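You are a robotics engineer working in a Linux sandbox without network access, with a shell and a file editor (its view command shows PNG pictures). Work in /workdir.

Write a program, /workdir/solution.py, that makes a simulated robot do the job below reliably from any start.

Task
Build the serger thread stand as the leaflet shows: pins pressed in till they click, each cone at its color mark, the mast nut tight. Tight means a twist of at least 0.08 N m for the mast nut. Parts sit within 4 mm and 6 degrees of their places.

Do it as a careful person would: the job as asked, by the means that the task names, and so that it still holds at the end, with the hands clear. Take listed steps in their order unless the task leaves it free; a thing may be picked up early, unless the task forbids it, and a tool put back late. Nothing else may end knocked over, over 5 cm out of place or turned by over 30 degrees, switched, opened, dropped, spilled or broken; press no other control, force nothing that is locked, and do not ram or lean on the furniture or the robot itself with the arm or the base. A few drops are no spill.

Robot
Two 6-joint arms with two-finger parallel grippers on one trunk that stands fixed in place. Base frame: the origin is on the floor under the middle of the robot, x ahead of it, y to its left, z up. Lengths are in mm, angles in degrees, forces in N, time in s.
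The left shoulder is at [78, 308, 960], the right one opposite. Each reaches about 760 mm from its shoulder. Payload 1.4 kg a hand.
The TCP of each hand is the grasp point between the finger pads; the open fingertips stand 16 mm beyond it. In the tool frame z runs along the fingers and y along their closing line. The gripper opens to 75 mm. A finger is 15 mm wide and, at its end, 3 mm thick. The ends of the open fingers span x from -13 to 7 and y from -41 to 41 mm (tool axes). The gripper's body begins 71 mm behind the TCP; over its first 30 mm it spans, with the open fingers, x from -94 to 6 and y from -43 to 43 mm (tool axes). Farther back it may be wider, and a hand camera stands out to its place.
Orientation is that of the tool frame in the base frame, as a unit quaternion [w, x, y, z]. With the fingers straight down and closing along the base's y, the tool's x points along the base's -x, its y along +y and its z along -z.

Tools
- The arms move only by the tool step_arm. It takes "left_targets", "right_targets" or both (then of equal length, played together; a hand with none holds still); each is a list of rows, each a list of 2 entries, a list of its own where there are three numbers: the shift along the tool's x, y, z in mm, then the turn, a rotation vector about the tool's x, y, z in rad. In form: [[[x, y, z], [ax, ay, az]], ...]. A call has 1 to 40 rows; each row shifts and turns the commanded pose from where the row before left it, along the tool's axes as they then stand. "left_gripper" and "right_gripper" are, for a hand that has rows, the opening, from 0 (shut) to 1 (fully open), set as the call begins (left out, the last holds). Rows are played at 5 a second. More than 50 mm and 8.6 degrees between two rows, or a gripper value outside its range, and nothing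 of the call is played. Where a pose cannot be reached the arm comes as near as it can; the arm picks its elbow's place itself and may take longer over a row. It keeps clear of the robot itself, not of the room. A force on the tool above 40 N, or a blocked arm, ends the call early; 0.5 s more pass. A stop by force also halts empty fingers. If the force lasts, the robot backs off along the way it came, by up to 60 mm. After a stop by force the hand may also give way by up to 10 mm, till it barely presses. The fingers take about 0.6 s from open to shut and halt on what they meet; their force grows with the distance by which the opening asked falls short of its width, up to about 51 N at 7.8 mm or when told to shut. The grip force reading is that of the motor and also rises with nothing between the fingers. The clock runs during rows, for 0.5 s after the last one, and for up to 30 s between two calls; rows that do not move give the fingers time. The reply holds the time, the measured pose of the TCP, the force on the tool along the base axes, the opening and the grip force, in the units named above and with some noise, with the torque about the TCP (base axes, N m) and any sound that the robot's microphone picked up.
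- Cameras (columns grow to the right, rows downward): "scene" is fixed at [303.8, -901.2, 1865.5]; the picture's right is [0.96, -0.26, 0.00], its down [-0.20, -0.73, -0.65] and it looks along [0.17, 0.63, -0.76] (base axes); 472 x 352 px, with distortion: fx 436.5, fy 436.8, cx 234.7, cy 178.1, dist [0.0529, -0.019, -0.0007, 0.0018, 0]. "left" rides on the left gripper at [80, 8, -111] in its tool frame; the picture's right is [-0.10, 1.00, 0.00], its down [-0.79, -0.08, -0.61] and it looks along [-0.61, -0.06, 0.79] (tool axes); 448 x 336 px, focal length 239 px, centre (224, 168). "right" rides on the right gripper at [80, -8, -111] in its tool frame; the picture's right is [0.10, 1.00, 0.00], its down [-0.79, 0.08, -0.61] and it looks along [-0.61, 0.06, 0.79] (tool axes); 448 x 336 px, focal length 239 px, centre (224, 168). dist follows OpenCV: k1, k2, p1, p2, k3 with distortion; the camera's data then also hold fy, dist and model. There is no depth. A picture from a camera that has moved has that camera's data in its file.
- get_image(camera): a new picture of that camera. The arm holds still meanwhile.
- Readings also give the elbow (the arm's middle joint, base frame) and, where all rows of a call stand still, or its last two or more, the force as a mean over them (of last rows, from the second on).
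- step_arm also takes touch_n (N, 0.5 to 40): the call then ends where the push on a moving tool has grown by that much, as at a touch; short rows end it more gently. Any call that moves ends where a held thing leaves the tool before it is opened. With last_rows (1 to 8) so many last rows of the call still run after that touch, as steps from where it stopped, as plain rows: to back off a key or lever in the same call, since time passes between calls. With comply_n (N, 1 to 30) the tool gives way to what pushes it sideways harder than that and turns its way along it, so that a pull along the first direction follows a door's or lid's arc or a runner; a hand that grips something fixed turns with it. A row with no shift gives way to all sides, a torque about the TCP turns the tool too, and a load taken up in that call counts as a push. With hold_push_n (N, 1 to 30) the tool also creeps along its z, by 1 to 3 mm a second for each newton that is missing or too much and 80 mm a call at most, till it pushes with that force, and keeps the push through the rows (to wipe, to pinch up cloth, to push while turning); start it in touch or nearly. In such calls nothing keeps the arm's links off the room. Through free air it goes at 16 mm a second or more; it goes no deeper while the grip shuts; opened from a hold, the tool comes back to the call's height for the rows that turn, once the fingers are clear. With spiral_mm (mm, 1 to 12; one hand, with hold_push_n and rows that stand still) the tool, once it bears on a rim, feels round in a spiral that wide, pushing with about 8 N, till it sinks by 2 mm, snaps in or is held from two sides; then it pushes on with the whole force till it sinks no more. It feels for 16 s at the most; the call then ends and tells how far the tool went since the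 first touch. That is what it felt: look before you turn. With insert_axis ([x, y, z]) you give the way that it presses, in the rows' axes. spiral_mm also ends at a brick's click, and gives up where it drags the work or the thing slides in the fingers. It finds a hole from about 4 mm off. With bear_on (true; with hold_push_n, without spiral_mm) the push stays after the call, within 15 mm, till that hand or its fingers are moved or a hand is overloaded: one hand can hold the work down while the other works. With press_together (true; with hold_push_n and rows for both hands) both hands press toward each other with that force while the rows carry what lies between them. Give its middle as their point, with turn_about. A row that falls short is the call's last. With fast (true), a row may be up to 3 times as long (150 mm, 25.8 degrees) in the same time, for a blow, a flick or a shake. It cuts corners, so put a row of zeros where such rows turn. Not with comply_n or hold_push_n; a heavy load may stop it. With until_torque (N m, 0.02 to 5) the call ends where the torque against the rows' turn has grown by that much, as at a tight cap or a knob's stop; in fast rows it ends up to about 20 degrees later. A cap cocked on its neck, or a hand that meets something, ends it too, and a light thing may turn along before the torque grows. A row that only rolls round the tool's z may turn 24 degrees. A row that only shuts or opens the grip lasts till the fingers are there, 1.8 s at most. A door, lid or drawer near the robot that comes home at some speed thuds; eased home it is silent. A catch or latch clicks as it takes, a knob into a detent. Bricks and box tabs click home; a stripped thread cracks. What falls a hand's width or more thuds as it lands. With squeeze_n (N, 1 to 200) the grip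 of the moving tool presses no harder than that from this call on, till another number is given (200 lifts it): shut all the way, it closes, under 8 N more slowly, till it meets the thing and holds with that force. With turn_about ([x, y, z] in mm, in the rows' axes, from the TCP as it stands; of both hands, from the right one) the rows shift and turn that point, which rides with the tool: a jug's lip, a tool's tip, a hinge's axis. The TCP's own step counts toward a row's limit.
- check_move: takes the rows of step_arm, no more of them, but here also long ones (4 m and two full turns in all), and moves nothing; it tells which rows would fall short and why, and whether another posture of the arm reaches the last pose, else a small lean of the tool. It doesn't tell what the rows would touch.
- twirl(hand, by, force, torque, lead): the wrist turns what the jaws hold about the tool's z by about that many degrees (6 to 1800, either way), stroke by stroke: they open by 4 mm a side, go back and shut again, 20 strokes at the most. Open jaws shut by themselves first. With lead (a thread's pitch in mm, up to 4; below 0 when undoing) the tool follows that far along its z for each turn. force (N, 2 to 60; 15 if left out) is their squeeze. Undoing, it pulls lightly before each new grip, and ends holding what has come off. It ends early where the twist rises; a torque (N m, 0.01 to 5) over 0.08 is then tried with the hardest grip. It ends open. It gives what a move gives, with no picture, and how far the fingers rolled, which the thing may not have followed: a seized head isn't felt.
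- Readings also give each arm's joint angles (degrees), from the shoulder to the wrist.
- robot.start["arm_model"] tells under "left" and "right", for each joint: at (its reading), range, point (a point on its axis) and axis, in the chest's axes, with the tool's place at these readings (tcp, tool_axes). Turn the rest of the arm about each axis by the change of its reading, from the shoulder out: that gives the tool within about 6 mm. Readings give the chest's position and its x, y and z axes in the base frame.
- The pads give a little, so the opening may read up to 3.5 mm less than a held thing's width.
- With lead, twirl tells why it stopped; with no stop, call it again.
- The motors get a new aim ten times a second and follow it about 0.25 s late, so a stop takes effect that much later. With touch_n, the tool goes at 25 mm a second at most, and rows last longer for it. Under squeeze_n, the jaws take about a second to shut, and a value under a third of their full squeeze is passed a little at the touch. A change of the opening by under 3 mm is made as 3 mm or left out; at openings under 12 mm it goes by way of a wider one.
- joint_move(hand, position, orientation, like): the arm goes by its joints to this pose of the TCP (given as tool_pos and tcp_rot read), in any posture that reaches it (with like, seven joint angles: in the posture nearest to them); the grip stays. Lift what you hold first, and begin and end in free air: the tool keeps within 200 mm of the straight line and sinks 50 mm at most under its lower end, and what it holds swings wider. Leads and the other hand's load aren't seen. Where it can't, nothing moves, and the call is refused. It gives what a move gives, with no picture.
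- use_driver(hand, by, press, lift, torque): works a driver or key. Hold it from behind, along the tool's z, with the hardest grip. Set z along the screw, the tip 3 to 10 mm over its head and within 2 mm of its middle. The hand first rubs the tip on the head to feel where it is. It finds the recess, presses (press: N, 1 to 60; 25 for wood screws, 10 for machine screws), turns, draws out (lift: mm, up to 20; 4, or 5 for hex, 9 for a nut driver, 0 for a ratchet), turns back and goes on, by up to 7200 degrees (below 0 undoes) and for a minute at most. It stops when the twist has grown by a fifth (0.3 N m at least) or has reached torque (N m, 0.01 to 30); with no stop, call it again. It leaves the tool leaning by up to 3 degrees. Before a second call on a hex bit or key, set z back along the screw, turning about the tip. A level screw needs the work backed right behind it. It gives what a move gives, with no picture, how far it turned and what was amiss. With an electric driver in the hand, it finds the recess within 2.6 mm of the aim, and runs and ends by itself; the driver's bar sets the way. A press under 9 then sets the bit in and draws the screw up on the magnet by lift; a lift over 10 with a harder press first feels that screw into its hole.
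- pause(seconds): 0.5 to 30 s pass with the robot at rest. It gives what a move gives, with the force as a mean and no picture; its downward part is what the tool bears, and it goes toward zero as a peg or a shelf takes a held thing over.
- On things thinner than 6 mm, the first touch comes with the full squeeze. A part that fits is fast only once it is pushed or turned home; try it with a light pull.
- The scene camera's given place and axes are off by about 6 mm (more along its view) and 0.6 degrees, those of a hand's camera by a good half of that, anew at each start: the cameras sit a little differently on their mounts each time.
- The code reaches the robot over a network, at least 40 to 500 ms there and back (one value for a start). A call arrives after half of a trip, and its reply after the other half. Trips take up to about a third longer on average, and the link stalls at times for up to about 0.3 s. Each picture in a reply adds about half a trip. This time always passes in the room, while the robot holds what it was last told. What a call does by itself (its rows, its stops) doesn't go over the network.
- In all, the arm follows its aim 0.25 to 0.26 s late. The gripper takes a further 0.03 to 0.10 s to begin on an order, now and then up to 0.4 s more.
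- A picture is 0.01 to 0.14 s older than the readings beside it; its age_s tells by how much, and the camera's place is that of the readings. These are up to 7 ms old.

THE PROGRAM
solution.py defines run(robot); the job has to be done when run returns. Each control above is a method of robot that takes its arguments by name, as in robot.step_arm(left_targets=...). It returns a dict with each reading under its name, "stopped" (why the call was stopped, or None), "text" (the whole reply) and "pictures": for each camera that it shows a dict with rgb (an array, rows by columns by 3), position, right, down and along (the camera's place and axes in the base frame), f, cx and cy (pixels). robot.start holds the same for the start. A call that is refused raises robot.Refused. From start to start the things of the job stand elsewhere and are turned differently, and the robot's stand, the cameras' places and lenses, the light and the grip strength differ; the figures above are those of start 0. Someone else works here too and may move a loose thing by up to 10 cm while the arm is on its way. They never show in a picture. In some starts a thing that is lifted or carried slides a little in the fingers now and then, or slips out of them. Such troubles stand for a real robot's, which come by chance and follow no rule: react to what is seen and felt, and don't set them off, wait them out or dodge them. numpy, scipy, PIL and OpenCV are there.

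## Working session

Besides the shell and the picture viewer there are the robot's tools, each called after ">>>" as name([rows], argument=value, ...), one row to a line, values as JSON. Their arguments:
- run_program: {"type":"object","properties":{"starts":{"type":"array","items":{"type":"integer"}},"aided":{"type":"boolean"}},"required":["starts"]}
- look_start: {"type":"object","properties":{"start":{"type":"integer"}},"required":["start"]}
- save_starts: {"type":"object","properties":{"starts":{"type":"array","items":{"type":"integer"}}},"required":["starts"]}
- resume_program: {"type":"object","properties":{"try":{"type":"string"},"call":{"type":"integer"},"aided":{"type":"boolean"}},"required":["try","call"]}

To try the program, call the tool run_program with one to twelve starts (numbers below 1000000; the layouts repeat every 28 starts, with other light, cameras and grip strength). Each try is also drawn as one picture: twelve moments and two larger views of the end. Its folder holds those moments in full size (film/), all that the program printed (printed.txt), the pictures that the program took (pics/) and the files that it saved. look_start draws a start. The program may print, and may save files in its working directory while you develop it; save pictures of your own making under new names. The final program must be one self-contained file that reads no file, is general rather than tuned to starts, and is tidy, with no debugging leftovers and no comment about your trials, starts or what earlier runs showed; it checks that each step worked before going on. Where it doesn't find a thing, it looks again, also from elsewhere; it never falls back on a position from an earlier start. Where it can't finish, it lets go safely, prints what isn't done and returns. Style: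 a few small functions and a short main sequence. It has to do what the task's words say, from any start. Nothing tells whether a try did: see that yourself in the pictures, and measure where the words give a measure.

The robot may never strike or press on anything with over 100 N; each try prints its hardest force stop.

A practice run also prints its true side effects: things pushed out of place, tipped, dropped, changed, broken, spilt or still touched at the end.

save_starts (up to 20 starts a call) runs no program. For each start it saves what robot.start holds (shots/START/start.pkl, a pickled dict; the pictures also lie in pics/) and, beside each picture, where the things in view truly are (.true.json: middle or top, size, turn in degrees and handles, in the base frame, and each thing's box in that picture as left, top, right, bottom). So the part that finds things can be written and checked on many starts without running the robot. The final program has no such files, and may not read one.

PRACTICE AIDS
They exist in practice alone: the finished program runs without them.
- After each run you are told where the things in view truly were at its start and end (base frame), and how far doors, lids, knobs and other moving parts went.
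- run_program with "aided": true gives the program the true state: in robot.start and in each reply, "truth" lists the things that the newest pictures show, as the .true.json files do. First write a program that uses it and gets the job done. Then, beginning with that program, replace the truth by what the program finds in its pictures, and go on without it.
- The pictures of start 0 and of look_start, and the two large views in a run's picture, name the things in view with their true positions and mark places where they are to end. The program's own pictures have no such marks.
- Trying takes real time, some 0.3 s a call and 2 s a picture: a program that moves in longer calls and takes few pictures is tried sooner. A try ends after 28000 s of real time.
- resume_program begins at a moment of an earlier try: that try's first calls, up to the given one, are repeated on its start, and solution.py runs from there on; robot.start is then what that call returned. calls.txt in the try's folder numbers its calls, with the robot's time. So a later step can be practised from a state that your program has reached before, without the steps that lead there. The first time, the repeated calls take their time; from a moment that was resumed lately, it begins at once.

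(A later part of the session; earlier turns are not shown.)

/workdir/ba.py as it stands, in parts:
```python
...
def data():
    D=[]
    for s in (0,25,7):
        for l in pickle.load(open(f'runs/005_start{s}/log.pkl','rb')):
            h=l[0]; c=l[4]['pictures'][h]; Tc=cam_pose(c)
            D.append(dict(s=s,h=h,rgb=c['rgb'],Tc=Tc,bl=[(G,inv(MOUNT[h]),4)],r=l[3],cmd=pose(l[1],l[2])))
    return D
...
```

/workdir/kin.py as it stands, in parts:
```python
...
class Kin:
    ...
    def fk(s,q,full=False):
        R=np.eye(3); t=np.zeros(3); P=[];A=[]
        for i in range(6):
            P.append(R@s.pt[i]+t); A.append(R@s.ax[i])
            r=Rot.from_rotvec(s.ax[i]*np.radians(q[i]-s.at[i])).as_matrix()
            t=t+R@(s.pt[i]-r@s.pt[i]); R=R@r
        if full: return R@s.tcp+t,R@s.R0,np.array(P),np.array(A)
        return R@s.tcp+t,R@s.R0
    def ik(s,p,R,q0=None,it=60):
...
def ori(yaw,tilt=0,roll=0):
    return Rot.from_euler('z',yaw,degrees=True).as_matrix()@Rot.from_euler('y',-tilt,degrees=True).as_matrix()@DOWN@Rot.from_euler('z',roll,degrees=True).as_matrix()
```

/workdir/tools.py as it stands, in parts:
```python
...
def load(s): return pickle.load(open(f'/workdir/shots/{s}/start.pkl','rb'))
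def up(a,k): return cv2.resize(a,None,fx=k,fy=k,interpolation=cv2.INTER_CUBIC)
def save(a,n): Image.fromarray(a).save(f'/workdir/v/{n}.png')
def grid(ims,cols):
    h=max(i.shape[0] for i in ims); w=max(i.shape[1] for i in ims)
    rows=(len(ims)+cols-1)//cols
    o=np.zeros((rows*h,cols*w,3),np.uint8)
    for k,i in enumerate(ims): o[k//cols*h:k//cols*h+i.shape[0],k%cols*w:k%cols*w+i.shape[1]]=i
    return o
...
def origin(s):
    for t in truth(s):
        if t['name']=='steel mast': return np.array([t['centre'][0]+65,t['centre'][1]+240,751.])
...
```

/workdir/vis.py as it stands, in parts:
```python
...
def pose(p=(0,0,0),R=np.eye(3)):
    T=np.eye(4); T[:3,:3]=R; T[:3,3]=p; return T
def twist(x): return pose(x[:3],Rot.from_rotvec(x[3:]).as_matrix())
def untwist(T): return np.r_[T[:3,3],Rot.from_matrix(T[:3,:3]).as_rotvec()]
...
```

View /workdir/v/a.png

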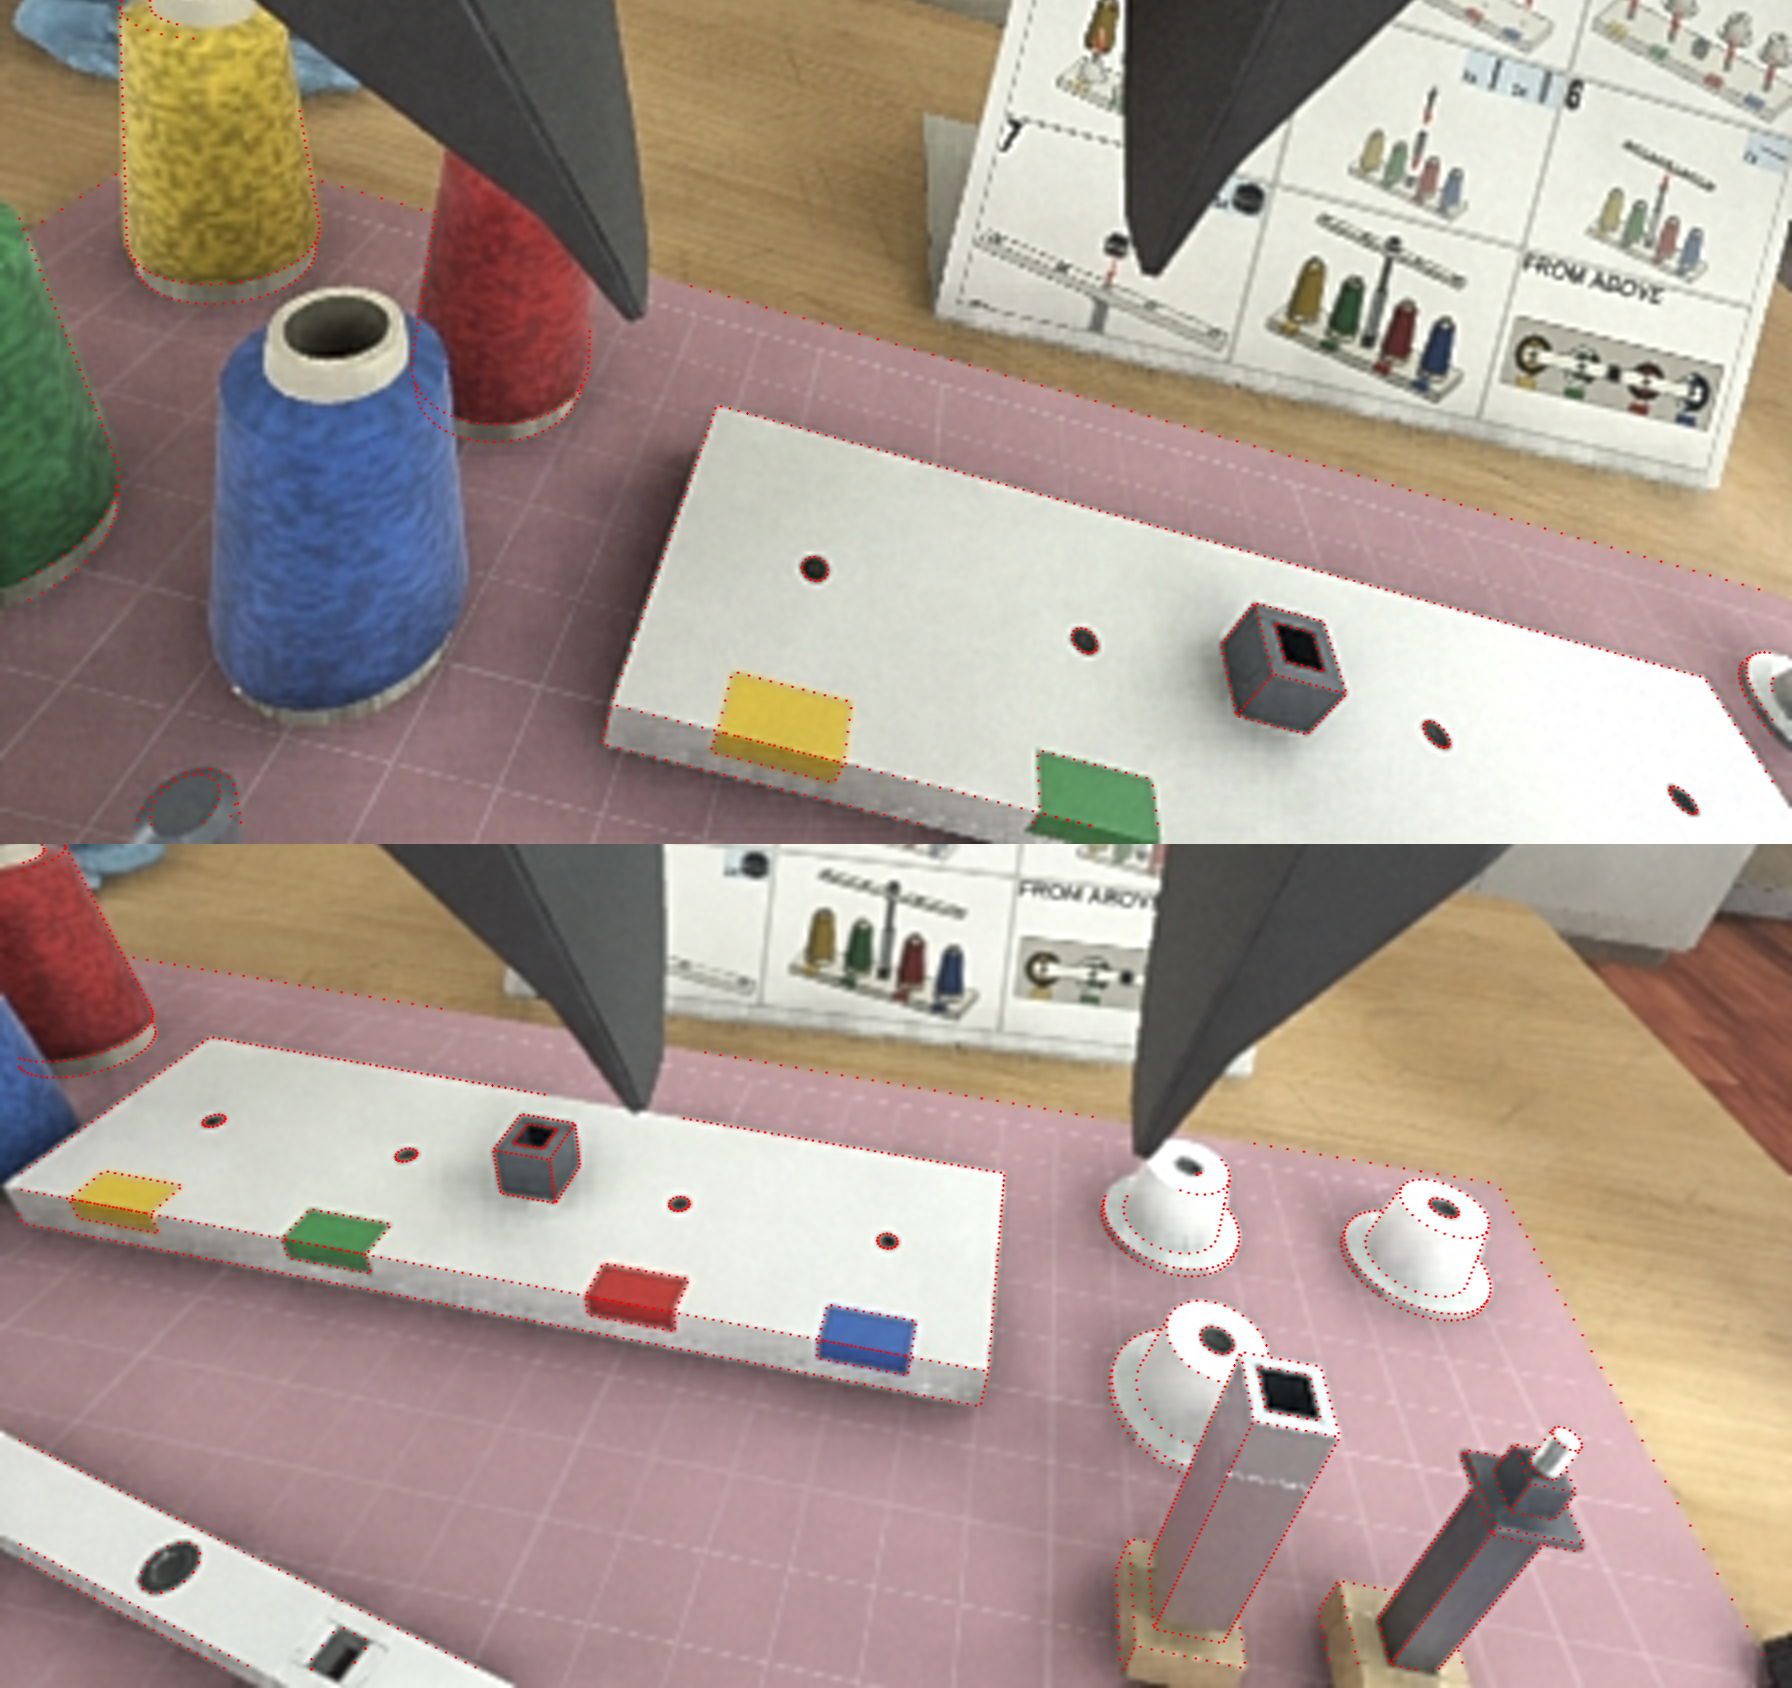

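View /workdir/v/b.png

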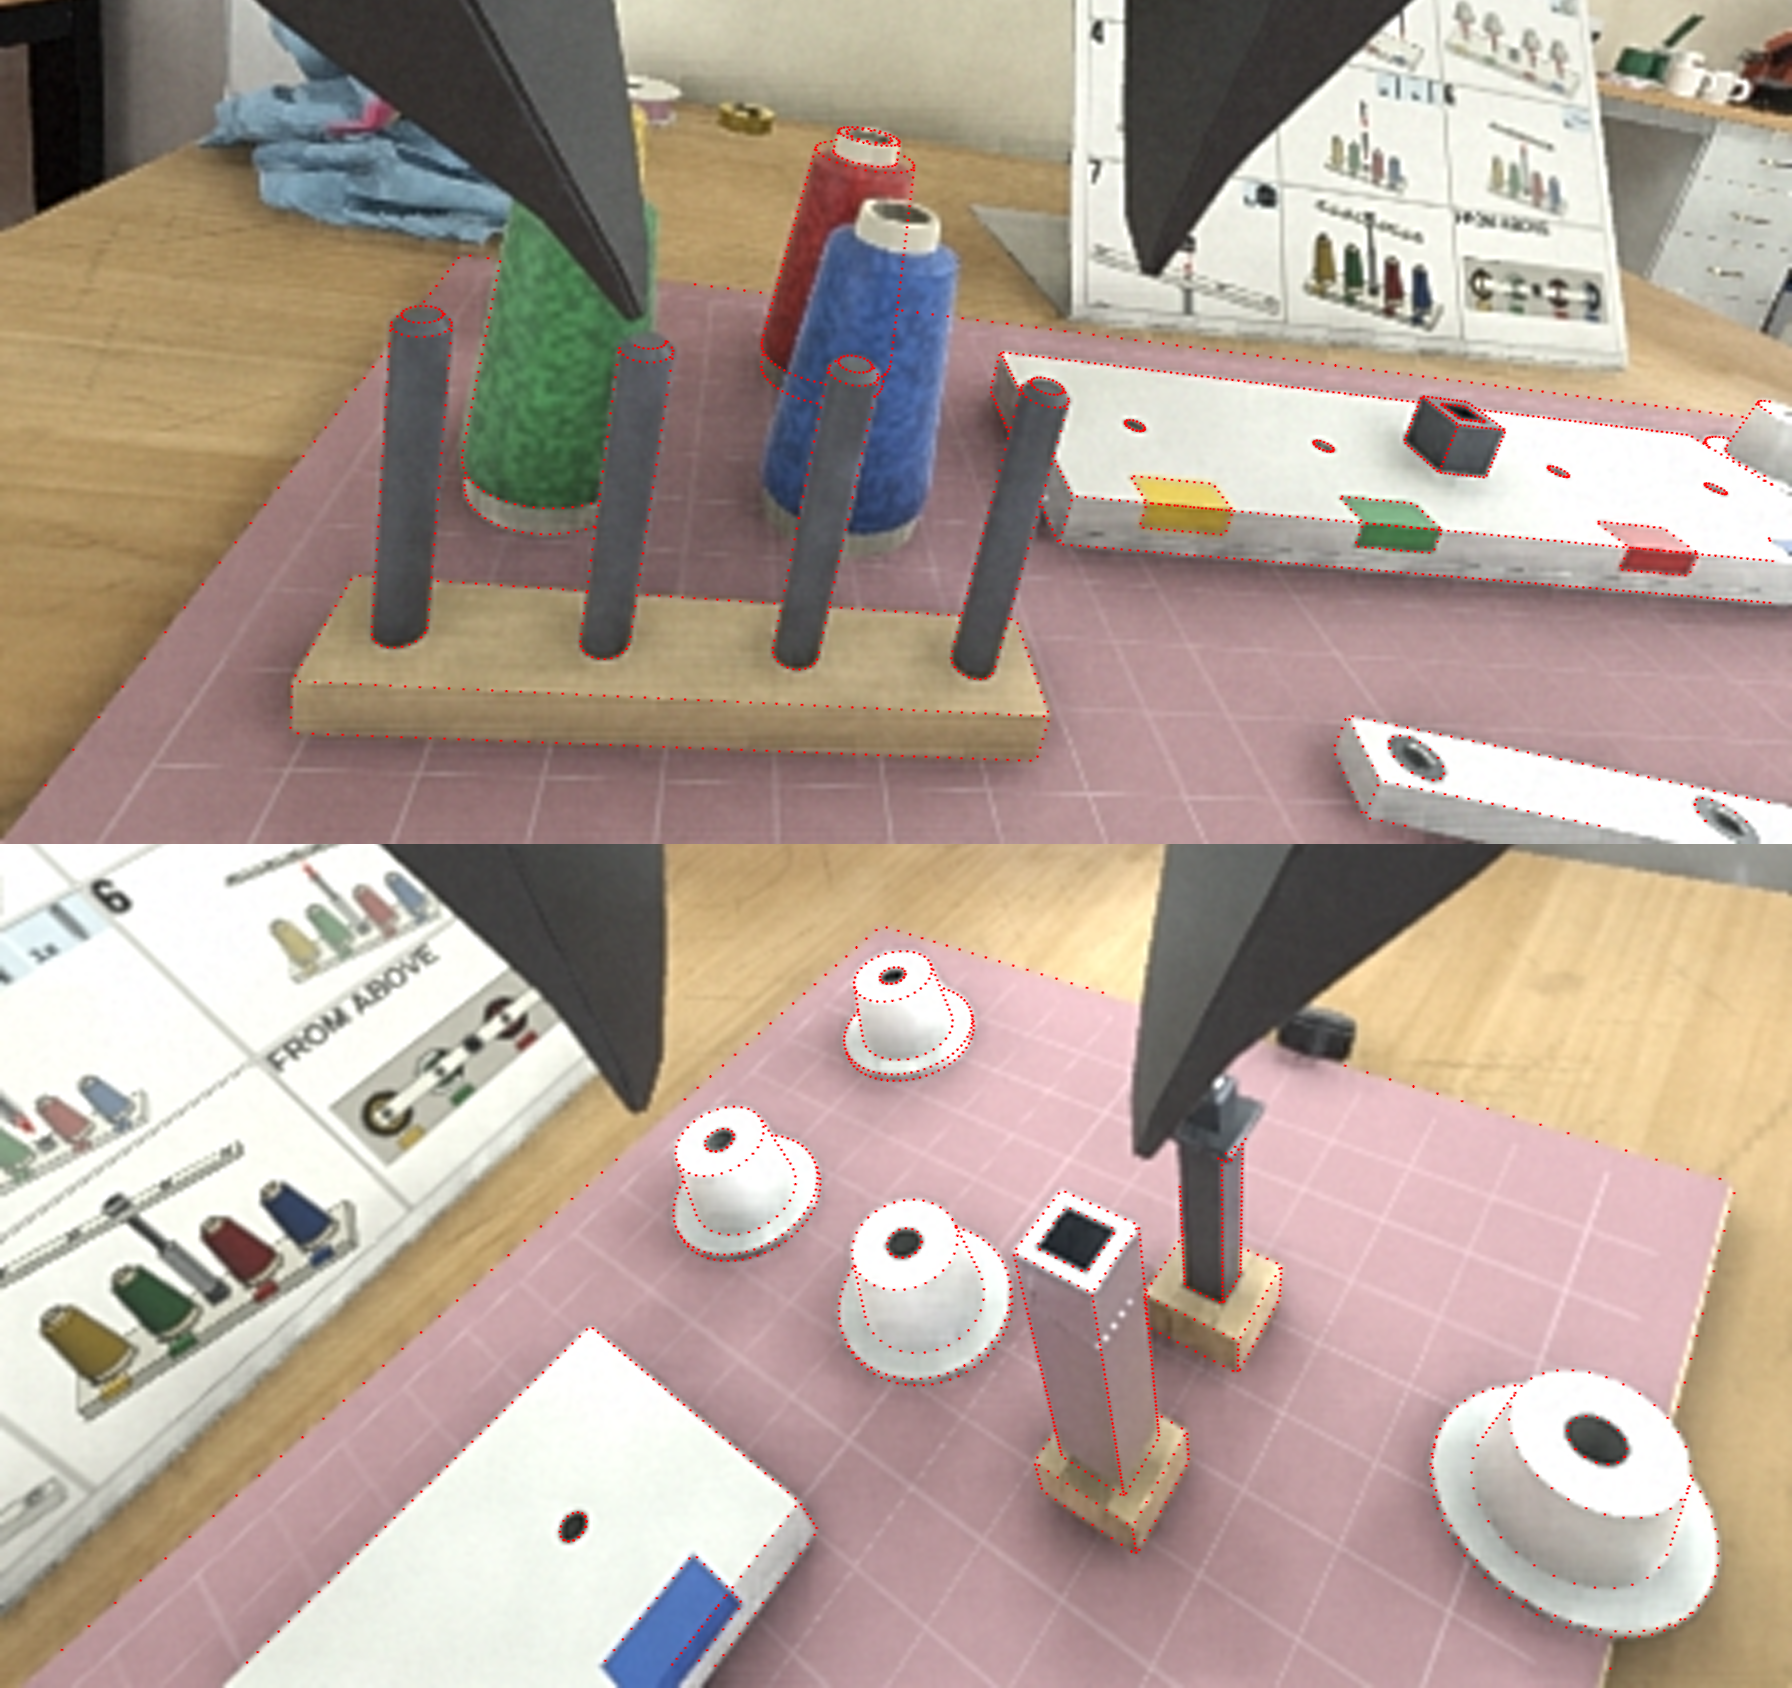

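```bash
cd /workdir; export OMP_NUM_THREADS=1 OPENBLAS_NUM_THREADS=1; cat > err.py <<'E'
from ba import *; from kin import *
from scipy.optimize import least_squares
np.set_printoptions(precision=2,suppress=True,linewidth=200)
D=data(); TT=pickle.load(open('poses.pkl','rb'))
out={}
for s in (0,25,7):
  for h in ('left','right'):
    K=Kin(load(s),h); Q=[];TR=[];RD=[];CM=[];Q0=[]
    for d,T in zip(D,TT):
        if d['s']!=s or d['h']!=h: continue
        rd=d['Tc']@inv(MOUNT[h]); q0=np.array(d['r'][h+'_joint angles'])[[0,1,3,4,5,6]]
        q=K.ik(rd[:3,3],rd[:3,:3],q0)[0]; Q.append(q); RD.append(rd); TR.append(pose(origin(s))@inv(T)); CM.append(K.ik(d['cmd'][:3,3],d['cmd'][:3,:3],q0)[0]); Q0.append(q0)
    out[s,h]=(np.array(Q),np.array(RD),np.array(TR),np.array(CM),np.array(Q0))
    E=np.array([untwist(inv(a)@b@inv(MOUNT[h])) for a,b in zip(RD,TR)]); E[:,3:]=np.degrees(E[:,3:])
    print(s,h,'tool-frame error mean',E.mean(0),'std',E.std(0))
    def res(x):
        r=[]
        for q,t in zip(Q,TR):
            p,R=K.fk(q+x[:6]); e=untwist(inv(pose(p,R)@twist(np.r_[x[6:9],np.radians(x[9:12])]))@t@inv(MOUNT[h])); e[3:]=np.degrees(e[3:]); r.append(e)
        return np.array(r)
    f=least_squares(lambda x:np.r_[(res(x)*[1,1,1,3,3,3]).ravel(),x*.05],np.zeros(12),loss='soft_l1')
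    print('   offsets',f.x,'res',res(f.x).std(0))
    if s==0:
        for q,e,c,r,q0 in zip(Q,E,CM,res(f.x),Q0): print(q.round(),e,r,q-c)
pickle.dump(out,open('errs.pkl','wb'))
E
python3 err.py
```

```text
0 left tool-frame error mean [ 0.28  1.52  2.28  0.19  1.3  -0.63] std [1.79 1.56 0.6  0.63 0.22 0.29]
   offsets [-0.5   0.52 -0.33  1.2  -0.38  0.37 -4.49 -0.76  0.58 -0.01  0.06  0.21] res [0.75 1.26 0.61 0.13 0.1  0.14]
[ -1.   3. 125.  16.  75.   4.] [-0.06  0.86  2.1  -0.1   1.23 -1.24] [ 0.3  -0.69  1.25 -0.09 -0.07 -0.34] [-0.17  0.29 -0.29  0.11  0.21  0.04]
[ 23.  51.  39.  67.  82. -18.] [ 1.43  1.42  1.86  0.61  1.31 -0.84] [-0.21  0.49 -0.32  0.03  0.07 -0.03] [-0.06 -0.87  1.31 -0.97 -0.38  0.46]
[ 18.  33.  63.  61.  81. -21.] [ 0.52  0.36  1.69  0.71  1.29 -0.82] [-0.48  0.01 -0.19  0.08  0.09  0.02] [ 0.02  0.57 -0.61  0.38  0.28  0.26]
[ 31.  47.  57.  55.  97. -19.] [ 1.01 -0.27  2.99  0.87  1.32 -0.18] [-0.7  -0.36 -0.15  0.21 -0.02  0.26] [ 0.14 -0.25  0.85 -0.24 -0.34 -0.19]
[12. 23. 92. 35. 98. 13.] [ 0.22 -0.36  2.26 -0.06  1.52 -0.23] [ 0.39 -3.04 -0.29  0.15  0.03  0.16] [-0.02  0.42 -0.2  -0.11 -0.01 -0.3 ]
[ 23.  52.  38.  68.  83. -18.] [ 1.77  2.29  1.79  0.52  1.32 -0.88] [ 0.07  1.41 -0.47 -0.07  0.07 -0.09] [-0.06  0.06 -0.65  0.29  0.42  0.33]
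[ 21.  15. 105.  24.  81.  45.] [-1.95  3.16  2.54 -1.19  1.08 -0.66] [ 1.5  -1.08  0.87 -0.32  0.03  0.12] [ 0.06  0.49 -0.34  0.33  0.2  -0.52]
[ 22.  10. 105.  35.  87.  -5.] [ 0.73  2.08  1.93  0.21  1.37 -0.8 ] [ 0.48  1.07  0.35 -0.02 -0.03 -0.13] [-0.25  0.41  0.29 -0.24 -0.37  0.09]
[35. 51. 35. 82. 94. 19.] [-1.74  4.41  2.37 -0.44  1.39 -0.57] [-0.71  1.18 -0.41 -0.23 -0.1  -0.02] [-0.14 -0.93  1.28 -1.07 -0.08 -0.11]
[ 46.  41.  62.  56. 100. -31.] [ 3.18  0.16  3.54  1.09  1.21 -0.2 ] [1.67 1.46 0.31 0.18 0.01 0.19] [ 0.    0.3   0.09 -0.05 -0.11  0.13]
[ 18.  14. 104.  33.  82. -15.] [ 0.69  0.3   2.59  0.51  1.28 -0.68] [ 0.07  0.01  1.16  0.04 -0.01  0.11] [ 0.13  0.5  -0.59  0.17  0.3  -0.11]
[ 23.  51.  39.  67.  82. -18.] [ 1.69  2.64  1.97  0.6   1.29 -0.95] [ 0.    1.75 -0.27  0.02  0.04 -0.15] [-0.14 -0.71  0.93 -0.76  0.13  0.29]
[  6.  29.  81.  46.  81. -14.] [-0.36 -0.32  1.67  0.57  1.32 -0.87] [-1.12 -1.15 -0.01  0.07  0.05 -0.03] [-0.02  0.52 -0.28  0.19  0.4  -0.12]
[29. 26. 91. 32. 90. -0.] [ 1.19  1.37  2.62  0.25  1.53 -0.39] [ 0.5  -0.56  0.5   0.12  0.08  0.21] [ 0.36  0.52 -0.12  0.07 -0.19  0.01]
[  9.  28.  67.  67.  86. -13.] [-0.77  0.16  1.38  0.55  1.27 -0.77] [-1.11 -0.55 -0.6   0.04 -0.05 -0.04] [-0.07 -0.35  0.34 -0.48  0.29  0.11]
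[ 30.   3. 120.  25. 109.   1.] [ 0.56  1.62  3.33  0.16  1.3  -0.13] [ 0.31  0.9   1.18  0.08 -0.21 -0.01] [-0.16  0.61 -0.66  0.54 -0.27  0.03]
[17. 31. 67. 60. 98. 19.] [-0.43  0.18  1.88 -0.3   1.41 -0.23] [ 0.47 -2.83 -0.9  -0.01 -0.08  0.19] [ 0.06 -0.42  0.47 -0.33  0.13 -0.36]
[ 23.  52.  39.  67.  83. -18.] [ 1.93  2.39  2.14  0.57  1.31 -0.87] [ 0.24  1.51 -0.11 -0.02  0.05 -0.08] [-0.01 -0.5   0.46 -0.54  0.37  0.32]
[31. 42. 55. 72. 94. 78.] [-7.02  2.24  3.07 -1.7   0.32 -0.61] [-0.54 -1.61 -0.14 -0.36 -0.31 -0.06] [-0.19  0.32 -0.   -0.34 -0.4  -0.38]
[ 31.  42.  66.  38.  78. -17.] [ 3.38  3.71  1.49  0.42  1.5  -0.99] [ 1.3   2.61 -0.26 -0.05  0.25 -0.14] [-0.1  -0.22 -0.48  0.38  0.41  0.23]
[  8.  15. 101.  27.  80. -14.] [ 0.79 -0.35  2.45  0.59  1.34 -0.85] [-0.12 -1.04  0.99  0.2   0.04 -0.05] [ 0.07  0.46 -0.27 -0.06  0.17 -0.13]
[14. 41. 60. 53. 83. 29.] [-2.3   3.65  2.01 -0.72  1.2  -0.87] [-0.27 -0.86 -0.09 -0.22 -0.1  -0.09] [-0.16 -0.77  1.   -0.89 -0.17 -0.38]
[33. 11. 99. 42. 97. 13.] [ 0.18  3.2   2.58 -0.26  1.43 -0.44] [ 0.7   1.06  0.5  -0.07 -0.06 -0.02] [-0.05  0.67 -0.6   0.29 -0.05  0.21]
[ 23.  52.  39.  67.  83. -18.] [ 1.2   0.17  1.97  0.63  1.37 -0.7 ] [-0.46 -0.71 -0.26  0.04  0.12  0.1 ] [ 0.08 -0.49  0.72 -0.68  0.22  0.12]
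[ 22.  55.  33.  77.  90. -23.] [ 0.27 -0.64  1.94  0.9   1.19 -0.51] [-1.24 -0.65 -0.82  0.13 -0.03  0.15] [ 0.13 -0.37  0.44 -0.57 -0.13  0.41]
[ 9. 49. 38. 82. 89. -6.] [-0.47  1.89  1.75  0.33  1.39 -0.86] [-0.88  0.41 -0.72 -0.09 -0.02 -0.19] [-0.35  0.69 -0.7  -0.13  0.28 -0.26]
[12. 34. 80. 33. 89. -2.] [ 0.82  1.99  2.65  0.19  1.53 -0.73] [-0.28 -0.18  0.33  0.04  0.09 -0.13] [-0.08  0.34 -0.06 -0.04  0.14 -0.34]
[ 41.  34.  77.  35. 102.  11.] [ 1.91  3.04  3.61 -0.14  1.59 -0.03] [1.34 0.09 0.51 0.04 0.09 0.24] [-0.01 -0.21  0.35 -0.42 -0.4  -0.02]
[ 14.  39.  70.  42.  82. -15.] [ 1.12  2.58  1.87  0.42  1.37 -1.02] [-0.46  1.46 -0.12 -0.04  0.08 -0.24] [-0.27 -0.34  0.32 -0.49  0.43  0.28]
[ 23.  51.  40.  66.  82. -18.] [ 1.34  2.    1.73  0.61  1.32 -0.85] [-0.3   1.1  -0.48  0.03  0.07 -0.05] [-0.05 -1.37  2.24 -1.49  0.01  0.24]
[ 28.  16. 110.  17. 100.  43.] [-1.74  4.62  3.67 -1.11  1.1  -0.3 ] [ 0.62  0.21  1.05 -0.17 -0.06  0.01] [-0.14  0.25 -0.11  0.08 -0.07 -0.55]
[ 12.  -1. 114.  29.  94.   5.] [ 0.69 -0.58  2.5   0.09  1.4  -0.43] [ 0.77 -2.05  0.8   0.14 -0.08  0.04] [ 0.11  0.26  0.12 -0.86  0.36  0.35]
[21. 42. 48. 71. 94. 14.] [-1.14  2.72  1.92 -0.25  1.44 -0.63] [-0.57 -0.23 -0.85 -0.12 -0.05 -0.11] [-0.17 -0.98  1.48 -1.25 -0.23 -0.21]
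[ 14.  18.  81.  64.  89. -40.] [-0.98 -1.98  1.73  1.15  0.84 -0.6 ] [-1.25 -0.03 -0.29  0.09 -0.13  0.07] [ 0.13  0.76 -1.19  0.56  0.35  0.39]
[34. 37. 64. 52. 96. 12.] [ 0.55  2.08  2.62 -0.15  1.53 -0.23] [ 0.55 -0.93 -0.23 -0.01  0.04  0.22] [ 0.05 -0.26  0.06  0.45 -0.16 -0.33]
[ 23.  52.  38.  67.  83. -18.] [ 1.84  2.06  1.87  0.55  1.31 -0.84] [ 0.13  1.19 -0.37 -0.04  0.07 -0.05] [ 0.   -0.21 -0.07 -0.13  0.33  0.29]
0 right tool-frame error mean [ 1.7  -1.5   2.17  0.41  1.48 -2.45] std [0.87 1.24 0.73 0.42 0.24 0.19]
   offsets [ 0.02  0.85 -0.49  0.63  0.32 -1.15 -0.45  0.16 -1.45  0.06  0.59 -1.27] res [0.67 1.02 0.72 0.13 0.13 0.14]
[20. 25. 77. 58. 99. 17.] [ 1.54 -0.2   1.21  0.49  1.39 -2.66] [ 0.26  1.28 -0.86 -0.15 -0.05 -0.08] [ 0.2  -0.5   0.47 -0.44 -0.08 -0.19]
[20. 18. 89. 52. 94. 10.] [ 1.39 -0.65  1.76  0.54  1.44 -2.5 ] [ 0.2   0.92  0.06  0.01 -0.06  0.01] [ 0.11  0.37 -0.48  0.39  0.38  0.59]
[13. 30. 62. 75. 89. -7.] [ 0.68  0.52  1.11  0.19  1.44 -2.39] [-0.34  1.9  -0.91 -0.04 -0.17  0.03] [ 0.12 -0.66  0.78 -0.54  0.17  0.12]
[23. 35. 74. 48. 93. 17.] [ 1.64 -2.04  2.23  0.67  1.46 -2.55] [-0.38 -0.01 -0.31  0.03  0.01 -0.06] [ 0.01 -0.28 -0.2   0.06 -0.48 -0.34]
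[28. 43. 40. 82. 93. 14.] [ 1.16 -2.01  2.38  0.7   1.44 -2.37] [-0.11 -0.36 -0.33  0.11 -0.03  0.13] [-0.01 -0.07 -0.03 -0.11 -0.25  0.05]
[20. 19. 89. 52. 94. 10.] [ 1.49 -0.55  1.68  0.5   1.45 -2.54] [ 0.28  1.03 -0.02 -0.02 -0.06 -0.04] [ 0.05  0.4  -0.36  0.14 -0.14 -0.07]
[  9.  20.  96.  43.  83. -51.] [ 0.17  0.39  1.18 -0.65  1.31 -2.24] [-1.56  0.15 -0.6  -0.13 -0.13  0.09] [-0.06 -0.32 -0.12  0.19  0.05  0.15]
[ 26.  41.  64.  54.  85. -14.] [ 1.84 -1.43  2.56  0.09  1.75 -2.39] [-0.72 -0.38 -0.07 -0.02  0.13 -0.04] [ 0.12 -0.71  0.81 -0.65 -0.22 -0.3 ]
[30. 43. 61. 48. 87. -6.] [ 3.09 -2.49  3.16  0.28  1.82 -2.5 ] [-0.11 -1.22  0.34  0.03  0.21 -0.13] [ 0.04 -0.33  0.23  0.26 -0.2  -0.37]
[13. 36. 64. 68. 93.  2.] [ 0.86 -1.7   1.13  0.3   1.5  -2.25] [-0.35 -0.39 -1.11 -0.1  -0.07  0.25] [-0.17  0.66 -0.39 -0.16 -0.1  -0.29]
[  6.  26.  85.  54.  83. -24.] [ 0.58  0.26  1.2  -0.21  1.45 -2.2 ] [-1.11  1.26 -0.6  -0.15 -0.16  0.12] [-0.02  0.29  0.05 -0.1   0.1   0.26]
[20. 18. 90. 52. 93. 10.] [ 1.26 -1.79  1.92  0.48  1.48 -2.39] [ 0.11 -0.21  0.24 -0.04 -0.04  0.11] [ 0.06  0.17  0.05 -0.   -0.3  -0.21]
[29. 29. 88. 31. 99. 43.] [ 1.76 -3.99  3.24  1.09  1.1  -2.81] [-0.19 -0.82  0.66  0.15 -0.   -0.23] [ 0.12 -0.42  0.4   0.13 -0.05 -0.29]
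[19. 29. 77. 50. 95. 11.] [ 1.45 -1.73  2.25  0.56  1.48 -2.49] [-0.39 -0.15 -0.07  0.01 -0.02  0.03] [-0.03 -0.15  0.54 -0.37  0.14  0.25]
[ 27.  13. 106.  35.  97.  15.] [ 2.14 -2.63  2.32  0.67  1.35 -2.59] [ 0.66 -0.96  0.9   0.07 -0.11 -0.03] [-0.01  0.68 -0.8   0.52 -0.38 -0.32]
[ 5. 28. 81. 54. 93. 64.] [ 0.3  -2.42  1.41  0.99  0.65 -2.28] [ 0.34  0.37 -1.23 -0.1  -0.1   0.21] [-0.04 -0.46  0.38 -0.11  0.37 -0.25]
[32. 21. 97. 24. 91.  1.] [ 3.98 -1.96  3.23  0.41  1.77 -2.76] [ 1.08 -0.43  1.18  0.03  0.2  -0.31] [ 0.01  0.43 -0.11  0.02  0.03  0.25]
[20. 18. 90. 51. 94.  9.] [ 1.42 -0.82  1.63  0.46  1.47 -2.54] [ 0.22  0.75 -0.04 -0.06 -0.05 -0.04] [ 0.08  0.09  0.85 -0.68 -0.07 -0.54]
[18. 32. 65. 66. 83. 35.] [ 1.34 -1.07  2.02  1.03  1.03 -2.34] [ 1.02  1.68 -0.49  0.15 -0.19 -0.02] [ 0.19 -0.37  0.51 -0.34  0.37 -0.49]
[ 18.  46.  39.  77.  86. -12.] [ 1.36 -1.76  1.9   0.16  1.62 -2.17] [-0.64 -0.56 -0.91  0.01  0.01  0.2 ] [-0.12 -0.19 -0.15 -0.09 -0.15  0.19]
[ 25.  15. 102.  28.  77. -17.] [ 3.18 -2.29  3.31  0.36  1.79 -2.12] [ 0.56 -0.96  1.6   0.3   0.2   0.1 ] [-0.18  0.35 -0.19  0.09  0.11  0.12]
[30. 44. 49. 58. 83. 25.] [ 1.53 -4.62  3.5   1.13  1.41 -2.33] [-0.55 -1.36  0.36  0.38  0.06 -0.01] [-0.14 -0.91  1.34 -1.   -0.39 -0.36]
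[ 39.  13. 101.  33. 105.  23.] [ 2.7  -4.02  3.33  0.92  1.41 -2.87] [ 0.98 -2.38  1.68  0.22  0.06 -0.18] [-0.14  0.38 -0.2   0.08 -0.26  0.18]
[20. 18. 90. 51. 94. 10.] [ 1.28 -1.3   1.41  0.56  1.39 -2.42] [ 0.12  0.26 -0.26  0.04 -0.12  0.09] [-0.01 -0.43  0.65 -0.44  0.23  0.16]
[  1.  -0. 120.  24.  89.  33.] [ 2.63 -1.14  1.71  0.59  1.25 -2.47] [ 1.63  1.55  0.44 -0.26 -0.02 -0.06] [ 0.    0.4  -0.45  0.27  0.02 -0.51]
[ 23.  20.  91.  34.  76. -20.] [ 2.52 -1.07  2.49  0.08  1.77 -2.26] [-0.33  0.2   0.47  0.06  0.18 -0.06] [-0.13 -0.46  0.55 -0.25 -0.07  0.01]
[ 25.  50.  46.  69.  87. -10.] [ 1.18 -2.8   2.23  0.26  1.7  -2.24] [-1.08 -1.64 -0.63  0.06  0.09  0.16] [-0.2  -1.19  1.79 -1.09 -0.52 -0.4 ]
[11. 46. 45. 75. 87. 13.] [ 0.6  -2.49  1.82  0.6   1.42 -2.14] [-0.82 -0.39 -0.98  0.02 -0.06  0.25] [-0.19  0.84 -0.62  0.29  0.07 -0.36]
[  5.  22.  75.  65.  86. -13.] [ 0.72  0.89  1.31 -0.04  1.45 -2.27] [-0.48  2.23 -0.47 -0.18 -0.17  0.1 ] [ 0.07  0.5  -0.3   0.38  0.28  0.15]
[20. 18. 89. 52. 93. 10.] [ 1.64 -1.05  1.61  0.43  1.46 -2.47] [ 0.47  0.56 -0.07 -0.09 -0.05  0.03] [ 0.    0.36 -0.22  0.21 -0.64 -0.2 ]
[ 34.  39.  62.  62.  95. -27.] [ 1.52 -0.97  2.89 -0.19  1.82 -2.51] [-0.17 -0.9   0.43 -0.08  0.22  0.01] [-0.01 -0.53  0.52 -0.47 -0.31  0.31]
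[29. 24. 89. 32. 86. -7.] [ 3.22 -1.38  3.32  0.36  1.78 -2.61] [ 0.35 -0.05  1.11  0.13  0.18 -0.25] [ 0.17  0.46 -0.55  0.22  0.53 -0.48]
[24. 26. 86. 39. 98. 15.] [ 1.93 -1.44  2.45  0.54  1.46 -2.76] [-0.31  0.21  0.2  -0.06  0.   -0.18] [ 0.02 -0.24  0.02 -0.02 -0.5  -0.36]
[ 33.  24.  84.  46.  83. -55.] [ 2.8   0.36  2.91 -0.78  1.77 -2.35] [ 0.86 -0.21  0.67 -0.21  0.37 -0.02] [ 0.    0.3   0.37 -0.59  0.2   0.19]
[25. 23. 96. 30. 96. 10.] [ 2.56 -2.14  2.52  0.53  1.55 -2.71] [ 0.16 -0.52  0.49  0.    0.05 -0.17] [ 0.09  0.46 -0.46  0.4  -0.22 -0.02]
[20. 18. 90. 51. 94. 10.] [ 1.67 -0.52  1.65  0.52  1.41 -2.55] [ 0.47  1.05 -0.03 -0.01 -0.1  -0.04] [ 0.18  0.31  0.26 -0.23  0.27 -0.  ]
25 left tool-frame error mean [ 8.4  -2.96 -2.97  0.82 -1.   -1.9 ] std [0.67 0.97 1.48 0.41 0.48 0.16]
   offsets [-0.3  -0.61  1.13 -1.15 -1.19  1.05  7.69 -0.58 -3.71 -0.17 -0.37 -0.6 ] res [0.93 0.91 1.19 0.22 0.19 0.13]
25 right tool-frame error mean [ 0.43 -2.57 10.27 -1.08  2.4   0.65] std [3.39 4.   1.9  1.19 0.75 0.32]
   offsets [-1.61  2.03 -1.34  2.14 -2.05  0.21 -3.69  1.83  4.64  0.1  -0.29 -1.18] res [1.68 2.13 2.01 0.32 0.27 0.18]
7 left tool-frame error mean [ 4.93  4.14  1.14  0.19  1.87 -3.17] std [2.52 2.28 1.16 0.79 0.49 0.25]
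   offsets [-0.39  0.83 -0.36  1.28 -0.14  0.37  0.46  2.71 -1.41  0.3   0.33 -2.45] res [1.29 2.02 1.76 0.23 0.15 0.14]
7 right tool-frame error mean [ 2.   -2.89 10.59 -0.17  2.65 -0.88] std [3.78 2.9  1.73 1.15 0.49 0.42]
   offsets [-1.11  1.63 -0.62  1.46 -0.52 -0.   -4.6   2.54  4.29  0.1   0.49 -1.94] res [1.11 1.34 2.03 0.23 0.26 0.17]
```

```bash
cd /workdir; export OMP_NUM_THREADS=1 OPENBLAS_NUM_THREADS=1; cat > err2.py <<'E'
from tools import *; from model0 import *; from kin import *
np.set_printoptions(precision=2,suppress=True,linewidth=200)
out=pickle.load(open('errs.pkl','rb'))
def feats(K,q,qprev,qc,mode):
    p,R,P,A=K.fk(q,True)
    J=np.vstack([R.T@np.cross(A,p-P).T*np.pi/180,R.T@A.T])
    cols=[np.eye(6),J[:,:5]]
    ms=[((P[1]+P[2])/2,1.0,1),((P[2]+P[3])/2,1.0,2),(P[3],.4,2),(P[4],.4,3),((P[5]+p)/2,.7,5)]
    tau=np.array([sum(m*np.cross(c-P[i],[0,0,-1])@A[i] for c,m,j in ms if j>=i) for i in range(6)])*.0098
    if 'g' in mode: cols.append((J*tau)[:,1:5])
    if 'b' in mode: cols.append(J*np.clip((q-qprev)/.5,-1,1))
    if 'c' in mode: cols.append(J*np.clip((qc-q)/.1,-1,1))
    if 's' in mode: cols.append(J*(q-[20,30,80,50,90,0])/57)
    if 'w' in mode: cols.append(np.kron(np.eye(2),R.T))
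    return np.hstack(cols)
for (s,h),(Q,RD,TR,CM,Q0) in out.items():
    K=Kin(load(s),h)
    E=np.array([untwist(inv(a)@b@inv(MOUNT[h])) for a,b in zip(RD,TR)]); E[:,3:]=np.degrees(E[:,3:])
    print(s,h)
    for mode in ('','g','b','gb','gc','gbs','gbw','gbsw'):
        Fm=np.array([feats(K,Q[i],Q[i-1],CM[i],mode) for i in range(1,len(Q))]); w=np.array([1,1,1,4,4,4.])
        A=(Fm*w[:,None]).reshape(-1,Fm.shape[2]); y=(E[1:]*w).ravel()
        x=np.linalg.solve(A.T@A+.01*np.eye(A.shape[1]),A.T@y)
        print('  %5s'%mode,(E[1:]-Fm@x).std(0),x[6:] if mode in('gb','gbs') else '')
E
python3 err2.py
```

```text
0 left
        [0.78 1.23 0.66 0.12 0.1  0.13] 
      g [0.69 1.23 0.4  0.11 0.12 0.12] 
      b [0.67 0.98 0.56 0.1  0.11 0.14] 
     gb [0.58 0.98 0.37 0.09 0.12 0.14] [-0.43  1.33 -2.57  1.43 -0.31 -0.03  0.31 -0.13  0.48 -0.1  -0.01  0.01 -0.   -0.05 -0.02]
     gc [0.61 0.95 0.34 0.11 0.12 0.08] 
    gbs [0.51 0.88 0.38 0.08 0.11 0.15] [-0.42  2.41 -3.28  0.93 -0.34 -0.13  0.41  0.88  0.31 -0.08 -0.03 -0.02 -0.05 -0.04 -0.02 -0.24  1.05  0.48  1.02 -0.22  0.01]
    gbw [0.34 0.82 0.29 0.05 0.04 0.11] 
   gbsw [0.34 0.79 0.28 0.05 0.04 0.09] 
0 right
        [0.71 1.02 0.69 0.13 0.13 0.14] 
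      g [0.63 1.01 0.46 0.13 0.11 0.14] 
      b [0.57 0.77 0.66 0.13 0.13 0.16] 
     gb [0.53 0.76 0.45 0.12 0.1  0.16] [ 0.05  0.41 -3.98  0.98  0.37  0.03  0.61  0.01  0.59 -0.07 -0.02  0.02  0.01  0.05 -0.02]
     gc [0.59 0.83 0.44 0.13 0.1  0.12] 
    gbs [0.42 0.68 0.49 0.11 0.09 0.18] [ 0.05  0.48 -3.37  0.75  0.39  0.03  0.47  0.59  0.36 -0.03 -0.03  0.   -0.01  0.05 -0.02 -0.31  0.32  0.42  0.62 -0.33  0.04]
    gbw [0.4  0.59 0.35 0.07 0.05 0.07] 
   gbsw [0.37 0.59 0.35 0.07 0.04 0.07] 
25 left
        [0.94 0.89 1.19 0.2  0.2  0.13] 
      g [0.51 0.85 0.63 0.18 0.09 0.13] 
      b [0.8  0.81 0.96 0.2  0.19 0.12] 
     gb [0.48 0.81 0.61 0.19 0.09 0.12] [-0.33 -2.31  1.65 -1.22 -1.14  0.15 -0.11  0.92  1.24 -0.01 -0.04 -0.06 -0.03 -0.04 -0.03]
     gc [0.48 0.83 0.61 0.18 0.09 0.12] 
    gbs [0.33 0.52 0.62 0.18 0.09 0.11] [-0.46 -4.52  3.71 -1.44 -1.16  0.38 -0.42  0.81  0.42 -0.11 -0.02 -0.04 -0.02 -0.01 -0.04  0.66 -2.28 -0.48 -0.34 -0.46  0.04]
    gbw [0.2  0.42 0.54 0.06 0.05 0.05] 
   gbsw [0.18 0.42 0.53 0.06 0.05 0.05] 
25 right
        [1.85 2.18 1.88 0.32 0.26 0.18] 
      g [1.36 1.89 1.03 0.26 0.22 0.17] 
      b [1.7  1.74 1.68 0.28 0.27 0.27] 
     gb [1.28 1.58 1.01 0.24 0.21 0.24] [-1.41  1.61 -9.09  2.97 -1.9  -0.01  1.45 -0.44 -4.84 -0.14 -0.07 -0.09 -0.04 -0.09 -0.02]
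     gc [1.34 1.75 0.99 0.24 0.21 0.17] 
    gbs [1.17 1.18 0.8  0.21 0.2  0.31] [ -1.29   5.48 -11.8    2.67  -1.97  -0.44   2.02  -0.88  -1.39  -0.    -0.06  -0.07  -0.04  -0.12  -0.04  -0.65   2.66  -0.4   -0.21   1.85   0.04]
    gbw [0.4  0.61 0.68 0.06 0.06 0.09] 
   gbsw [0.37 0.61 0.67 0.06 0.07 0.08] 
7 left
        [1.44 1.97 1.71 0.24 0.15 0.13] 
      g [0.98 1.94 0.75 0.25 0.15 0.13] 
      b [1.38 1.47 1.47 0.22 0.15 0.17] 
     gb [0.91 1.45 0.72 0.23 0.15 0.17] [-0.45  1.62 -6.67  1.64 -0.13 -0.07  1.13 -0.68  0.67 -0.18  0.01 -0.    0.04 -0.02 -0.02]
     gc [0.93 1.66 0.73 0.24 0.15 0.11] 
    gbs [0.8  1.04 0.59 0.21 0.12 0.23] [-0.5   4.44 -7.84  1.05 -0.1  -0.37  1.31 -0.06  4.54 -0.1  -0.03 -0.06  0.05 -0.06 -0.04 -0.62  2.33  0.3   0.77  3.01 -0.1 ]
    gbw [0.4  0.67 0.39 0.07 0.06 0.09] 
   gbsw [0.37 0.63 0.33 0.06 0.06 0.07] 
7 right
        [1.28 1.36 1.89 0.22 0.25 0.16] 
      g [0.83 1.21 1.09 0.25 0.25 0.15] 
      b [1.23 0.98 1.83 0.22 0.24 0.2 ] 
     gb [0.76 0.93 1.05 0.24 0.25 0.18] [-0.99  1.96 -7.17  2.33 -0.39 -0.06  1.1  -0.05 -0.65 -0.1  -0.02 -0.05 -0.03 -0.05 -0.01]
     gc [0.85 1.03 1.03 0.25 0.25 0.13] 
    gbs [0.73 0.91 1.01 0.23 0.25 0.2 ] [-0.91  3.84 -9.06  2.83 -0.35 -0.26  1.44 -0.48 -2.13 -0.07 -0.01 -0.04 -0.03 -0.05 -0.03 -0.29  1.36 -0.12 -0.31 -1.22  0.12]
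    gbw [0.5  0.68 0.79 0.09 0.09 0.1 ] 
   gbsw [0.5  0.58 0.73 0.1  0.08 0.07] 
```

```bash
cd /workdir; (cat kin.py; cat <<'E'
import pickle
def quat(R):
    x,y,z,w=Rot.from_matrix(R).as_quat(); return [w,x,y,z]
def run(robot):
    log=[]
    K={h:Kin(robot.start,h) for h in ('left','right')}
    def go(h,p,R):
        q,e=K[h].ik(np.array(p,float),R,[0,40,90,40,90,0]); print(h,q.round(),e)
        try: return robot.joint_move(hand=h,position=list(map(float,p)),orientation=quat(R),like=[q[0],q[1],0,*q[2:]])
        except robot.Refused as x: print(x)
    def snap(h):
        r=robot.pause(seconds=.5); log.append((h,r,robot.get_image(camera=h)))
    def grip(h,o): robot.step_arm(**{h+'_targets':[[[0,0,0],[0,0,0]]]*4,h+'_gripper':o})
    for h,o,s in (('left','right',1),('right','left',-1)):
        go(o,[280,-s*450,1020],ori(-s*40,10))
        go(h,[400,s*150,980],ori(-s*20,0))
        for op in (1,.75,.5,.3,.15,0,1):
            grip(h,op); snap(h)
        go(h,[400,s*90,900],ori(0,0))
        go(o,[400,-s*70,1000],ori(s*80,25))
        snap(o)
        go(h,[400,s*90,900],ori(-s*40,0)); snap(o)
        go(h,[380,s*130,900],ori(-s*90,0)); snap(o)
        go(h,[400,s*90,900],ori(s*40,0)); snap(o)
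        grip(h,0); snap(o)
        go(h,[400,s*90,900],ori(0,0)); snap(o); grip(h,1)
        go(o,[280,-s*450,1020],ori(-s*40,10))
    pickle.dump(log,open('log.pkl','wb'))
E
) > solution.py
```

```text
(no output)
```

>>> run_program(starts=[25])

```text
start 25: the program ran to its end; ended at 113 s after 88 calls; force stops 0; side effects: none; picture: runs/006_start25/film.png
truly, at the start (base frame, mm): cone holder middle [424.0, -295.0, 768.0], turned -30.0 degrees; serger cone middle [552.0, 295.0, 803.0], turned 115.0 degrees; cone holder middle [260.0, -104.0, 768.0], turned -33.0 degrees; serger cone middle [455.0, 310.0, 803.0], turned 110.0 degrees; cone holder middle [520.0, -275.0, 768.0], turned -90.0 degrees; serger cone middle [497.0, 215.0, 803.0], turned 179.0 degrees; cone holder middle [520.0, -367.0, 768.0], turned -90.0 degrees; serger cone middle [425.0, 233.0, 803.0], turned -90.0 degrees; steel mast middle [350.0, -260.0, 806.0], turned -90.0 degrees; mast extension middle [350.0, -320.0, 807.0], turned -90.0 degrees; thread guide bar middle [345.0, -20.0, 757.0], turned -89.0 degrees; spool pin middle [345.0, 345.0, 799.0], turned -90.0 degrees; spool pin middle [345.0, 299.0, 799.0], turned -90.0 degrees; spool pin middle [345.0, 253.0, 799.0], turned -90.0 degrees; spool pin middle [345.0, 207.0, 799.0], turned -90.0 degrees; mast nut middle [369.0, -366.0, 759.0], turned 5.0 degrees
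truly, at the end (base frame, mm): cone holder middle [424.0, -295.0, 768.0], turned -30.0 degrees; serger cone middle [552.0, 295.0, 803.0], turned 115.0 degrees; cone holder middle [260.0, -104.0, 768.0], turned -33.0 degrees; serger cone middle [455.0, 310.0, 803.0], turned 110.0 degrees; cone holder middle [520.0, -275.0, 768.0], turned -90.0 degrees; serger cone middle [497.0, 215.0, 803.0], turned 179.0 degrees; cone holder middle [520.0, -367.0, 768.0], turned -90.0 degrees; serger cone middle [425.0, 233.0, 803.0], turned -90.0 degrees; steel mast middle [350.0, -260.0, 806.0], turned -90.0 degrees; mast extension middle [350.0, -320.0, 807.0], turned -90.0 degrees; thread guide bar middle [345.0, -20.0, 757.0], turned -89.0 degrees; spool pin middle [345.0, 253.0, 799.0], turned -90.0 degrees; spool pin middle [345.0, 207.0, 799.0], turned -90.0 degrees; mast nut middle [369.0, -366.0, 759.0], turned 5.0 degrees; thread stand base middle [460.0, -20.0, 773.0], turned -90.0 degrees; thread stand project board middle [415.0, -20.0, 754.0], turned -90.0 degrees
right [-35.  -0.  95.  75.  91.   5.] 0.003811124027297717
left [23. 34. 61. 85. 90.  3.] 0.03572345042884519
left [29. 39. 70. 71. 90. 29.] 0.003997453171377804
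right [ 31.  22.  74.  67.  71. -46.] 0.00116105424760903
left [33. 41. 68. 72. 90. -7.] 0.010970379373467553
left [ 34.  27.  90.  64.  90. -56.] 0.0005304940064760816
left [26. 34. 79. 67. 90. 66.] 0.0011147464152546217
left [29. 39. 70. 71. 90. 29.] 0.003997453171377804
right [-35.  -0.  95.  75.  91.   5.] 0.003811124027297717
left [-35.  -0.  95.  75.  91.   5.] 0.003789249329763012
right [23. 34. 61. 85. 90.  3.] 0.03603990908122118
right [29. 39. 70. 71. 90. 29.] 0.004040376566861601
left [ 31.  22.  74.  67.  71. -46.] 0.001156392442595219
right [33. 41. 68. 72. 90. -7.] 0.011074507439791494
right [ 34.  27.  90.  64.  90. -56.] 0.0005335921056397469
right [26. 34. 79. 67. 90. 66.] 0.0011422724969618507
right [29. 39. 70. 71. 90. 29.] 0.004040376566861601
left [-35.  -0.  95.  75.  91.   5.] 0.003789249329763012
```

```bash
cd /workdir; python3 -c "
from tools import *
L=pickle.load(open('runs/006_start25/log.pkl','rb'))
g=lambda i:L[i][2]['pictures'][L[i][0]]['rgb'][::-1,::-1]
gam=lambda a:(255*(a/255.)**.6).astype('uint8')
save(grid([up(gam(g(i)),2) for i in (7,8,9,10,11,12)],2),'a')
save(grid([up(gam(g(i)),2) for i in (0,2,4,5)],2),'b')
"
```

```text
(no output)
```

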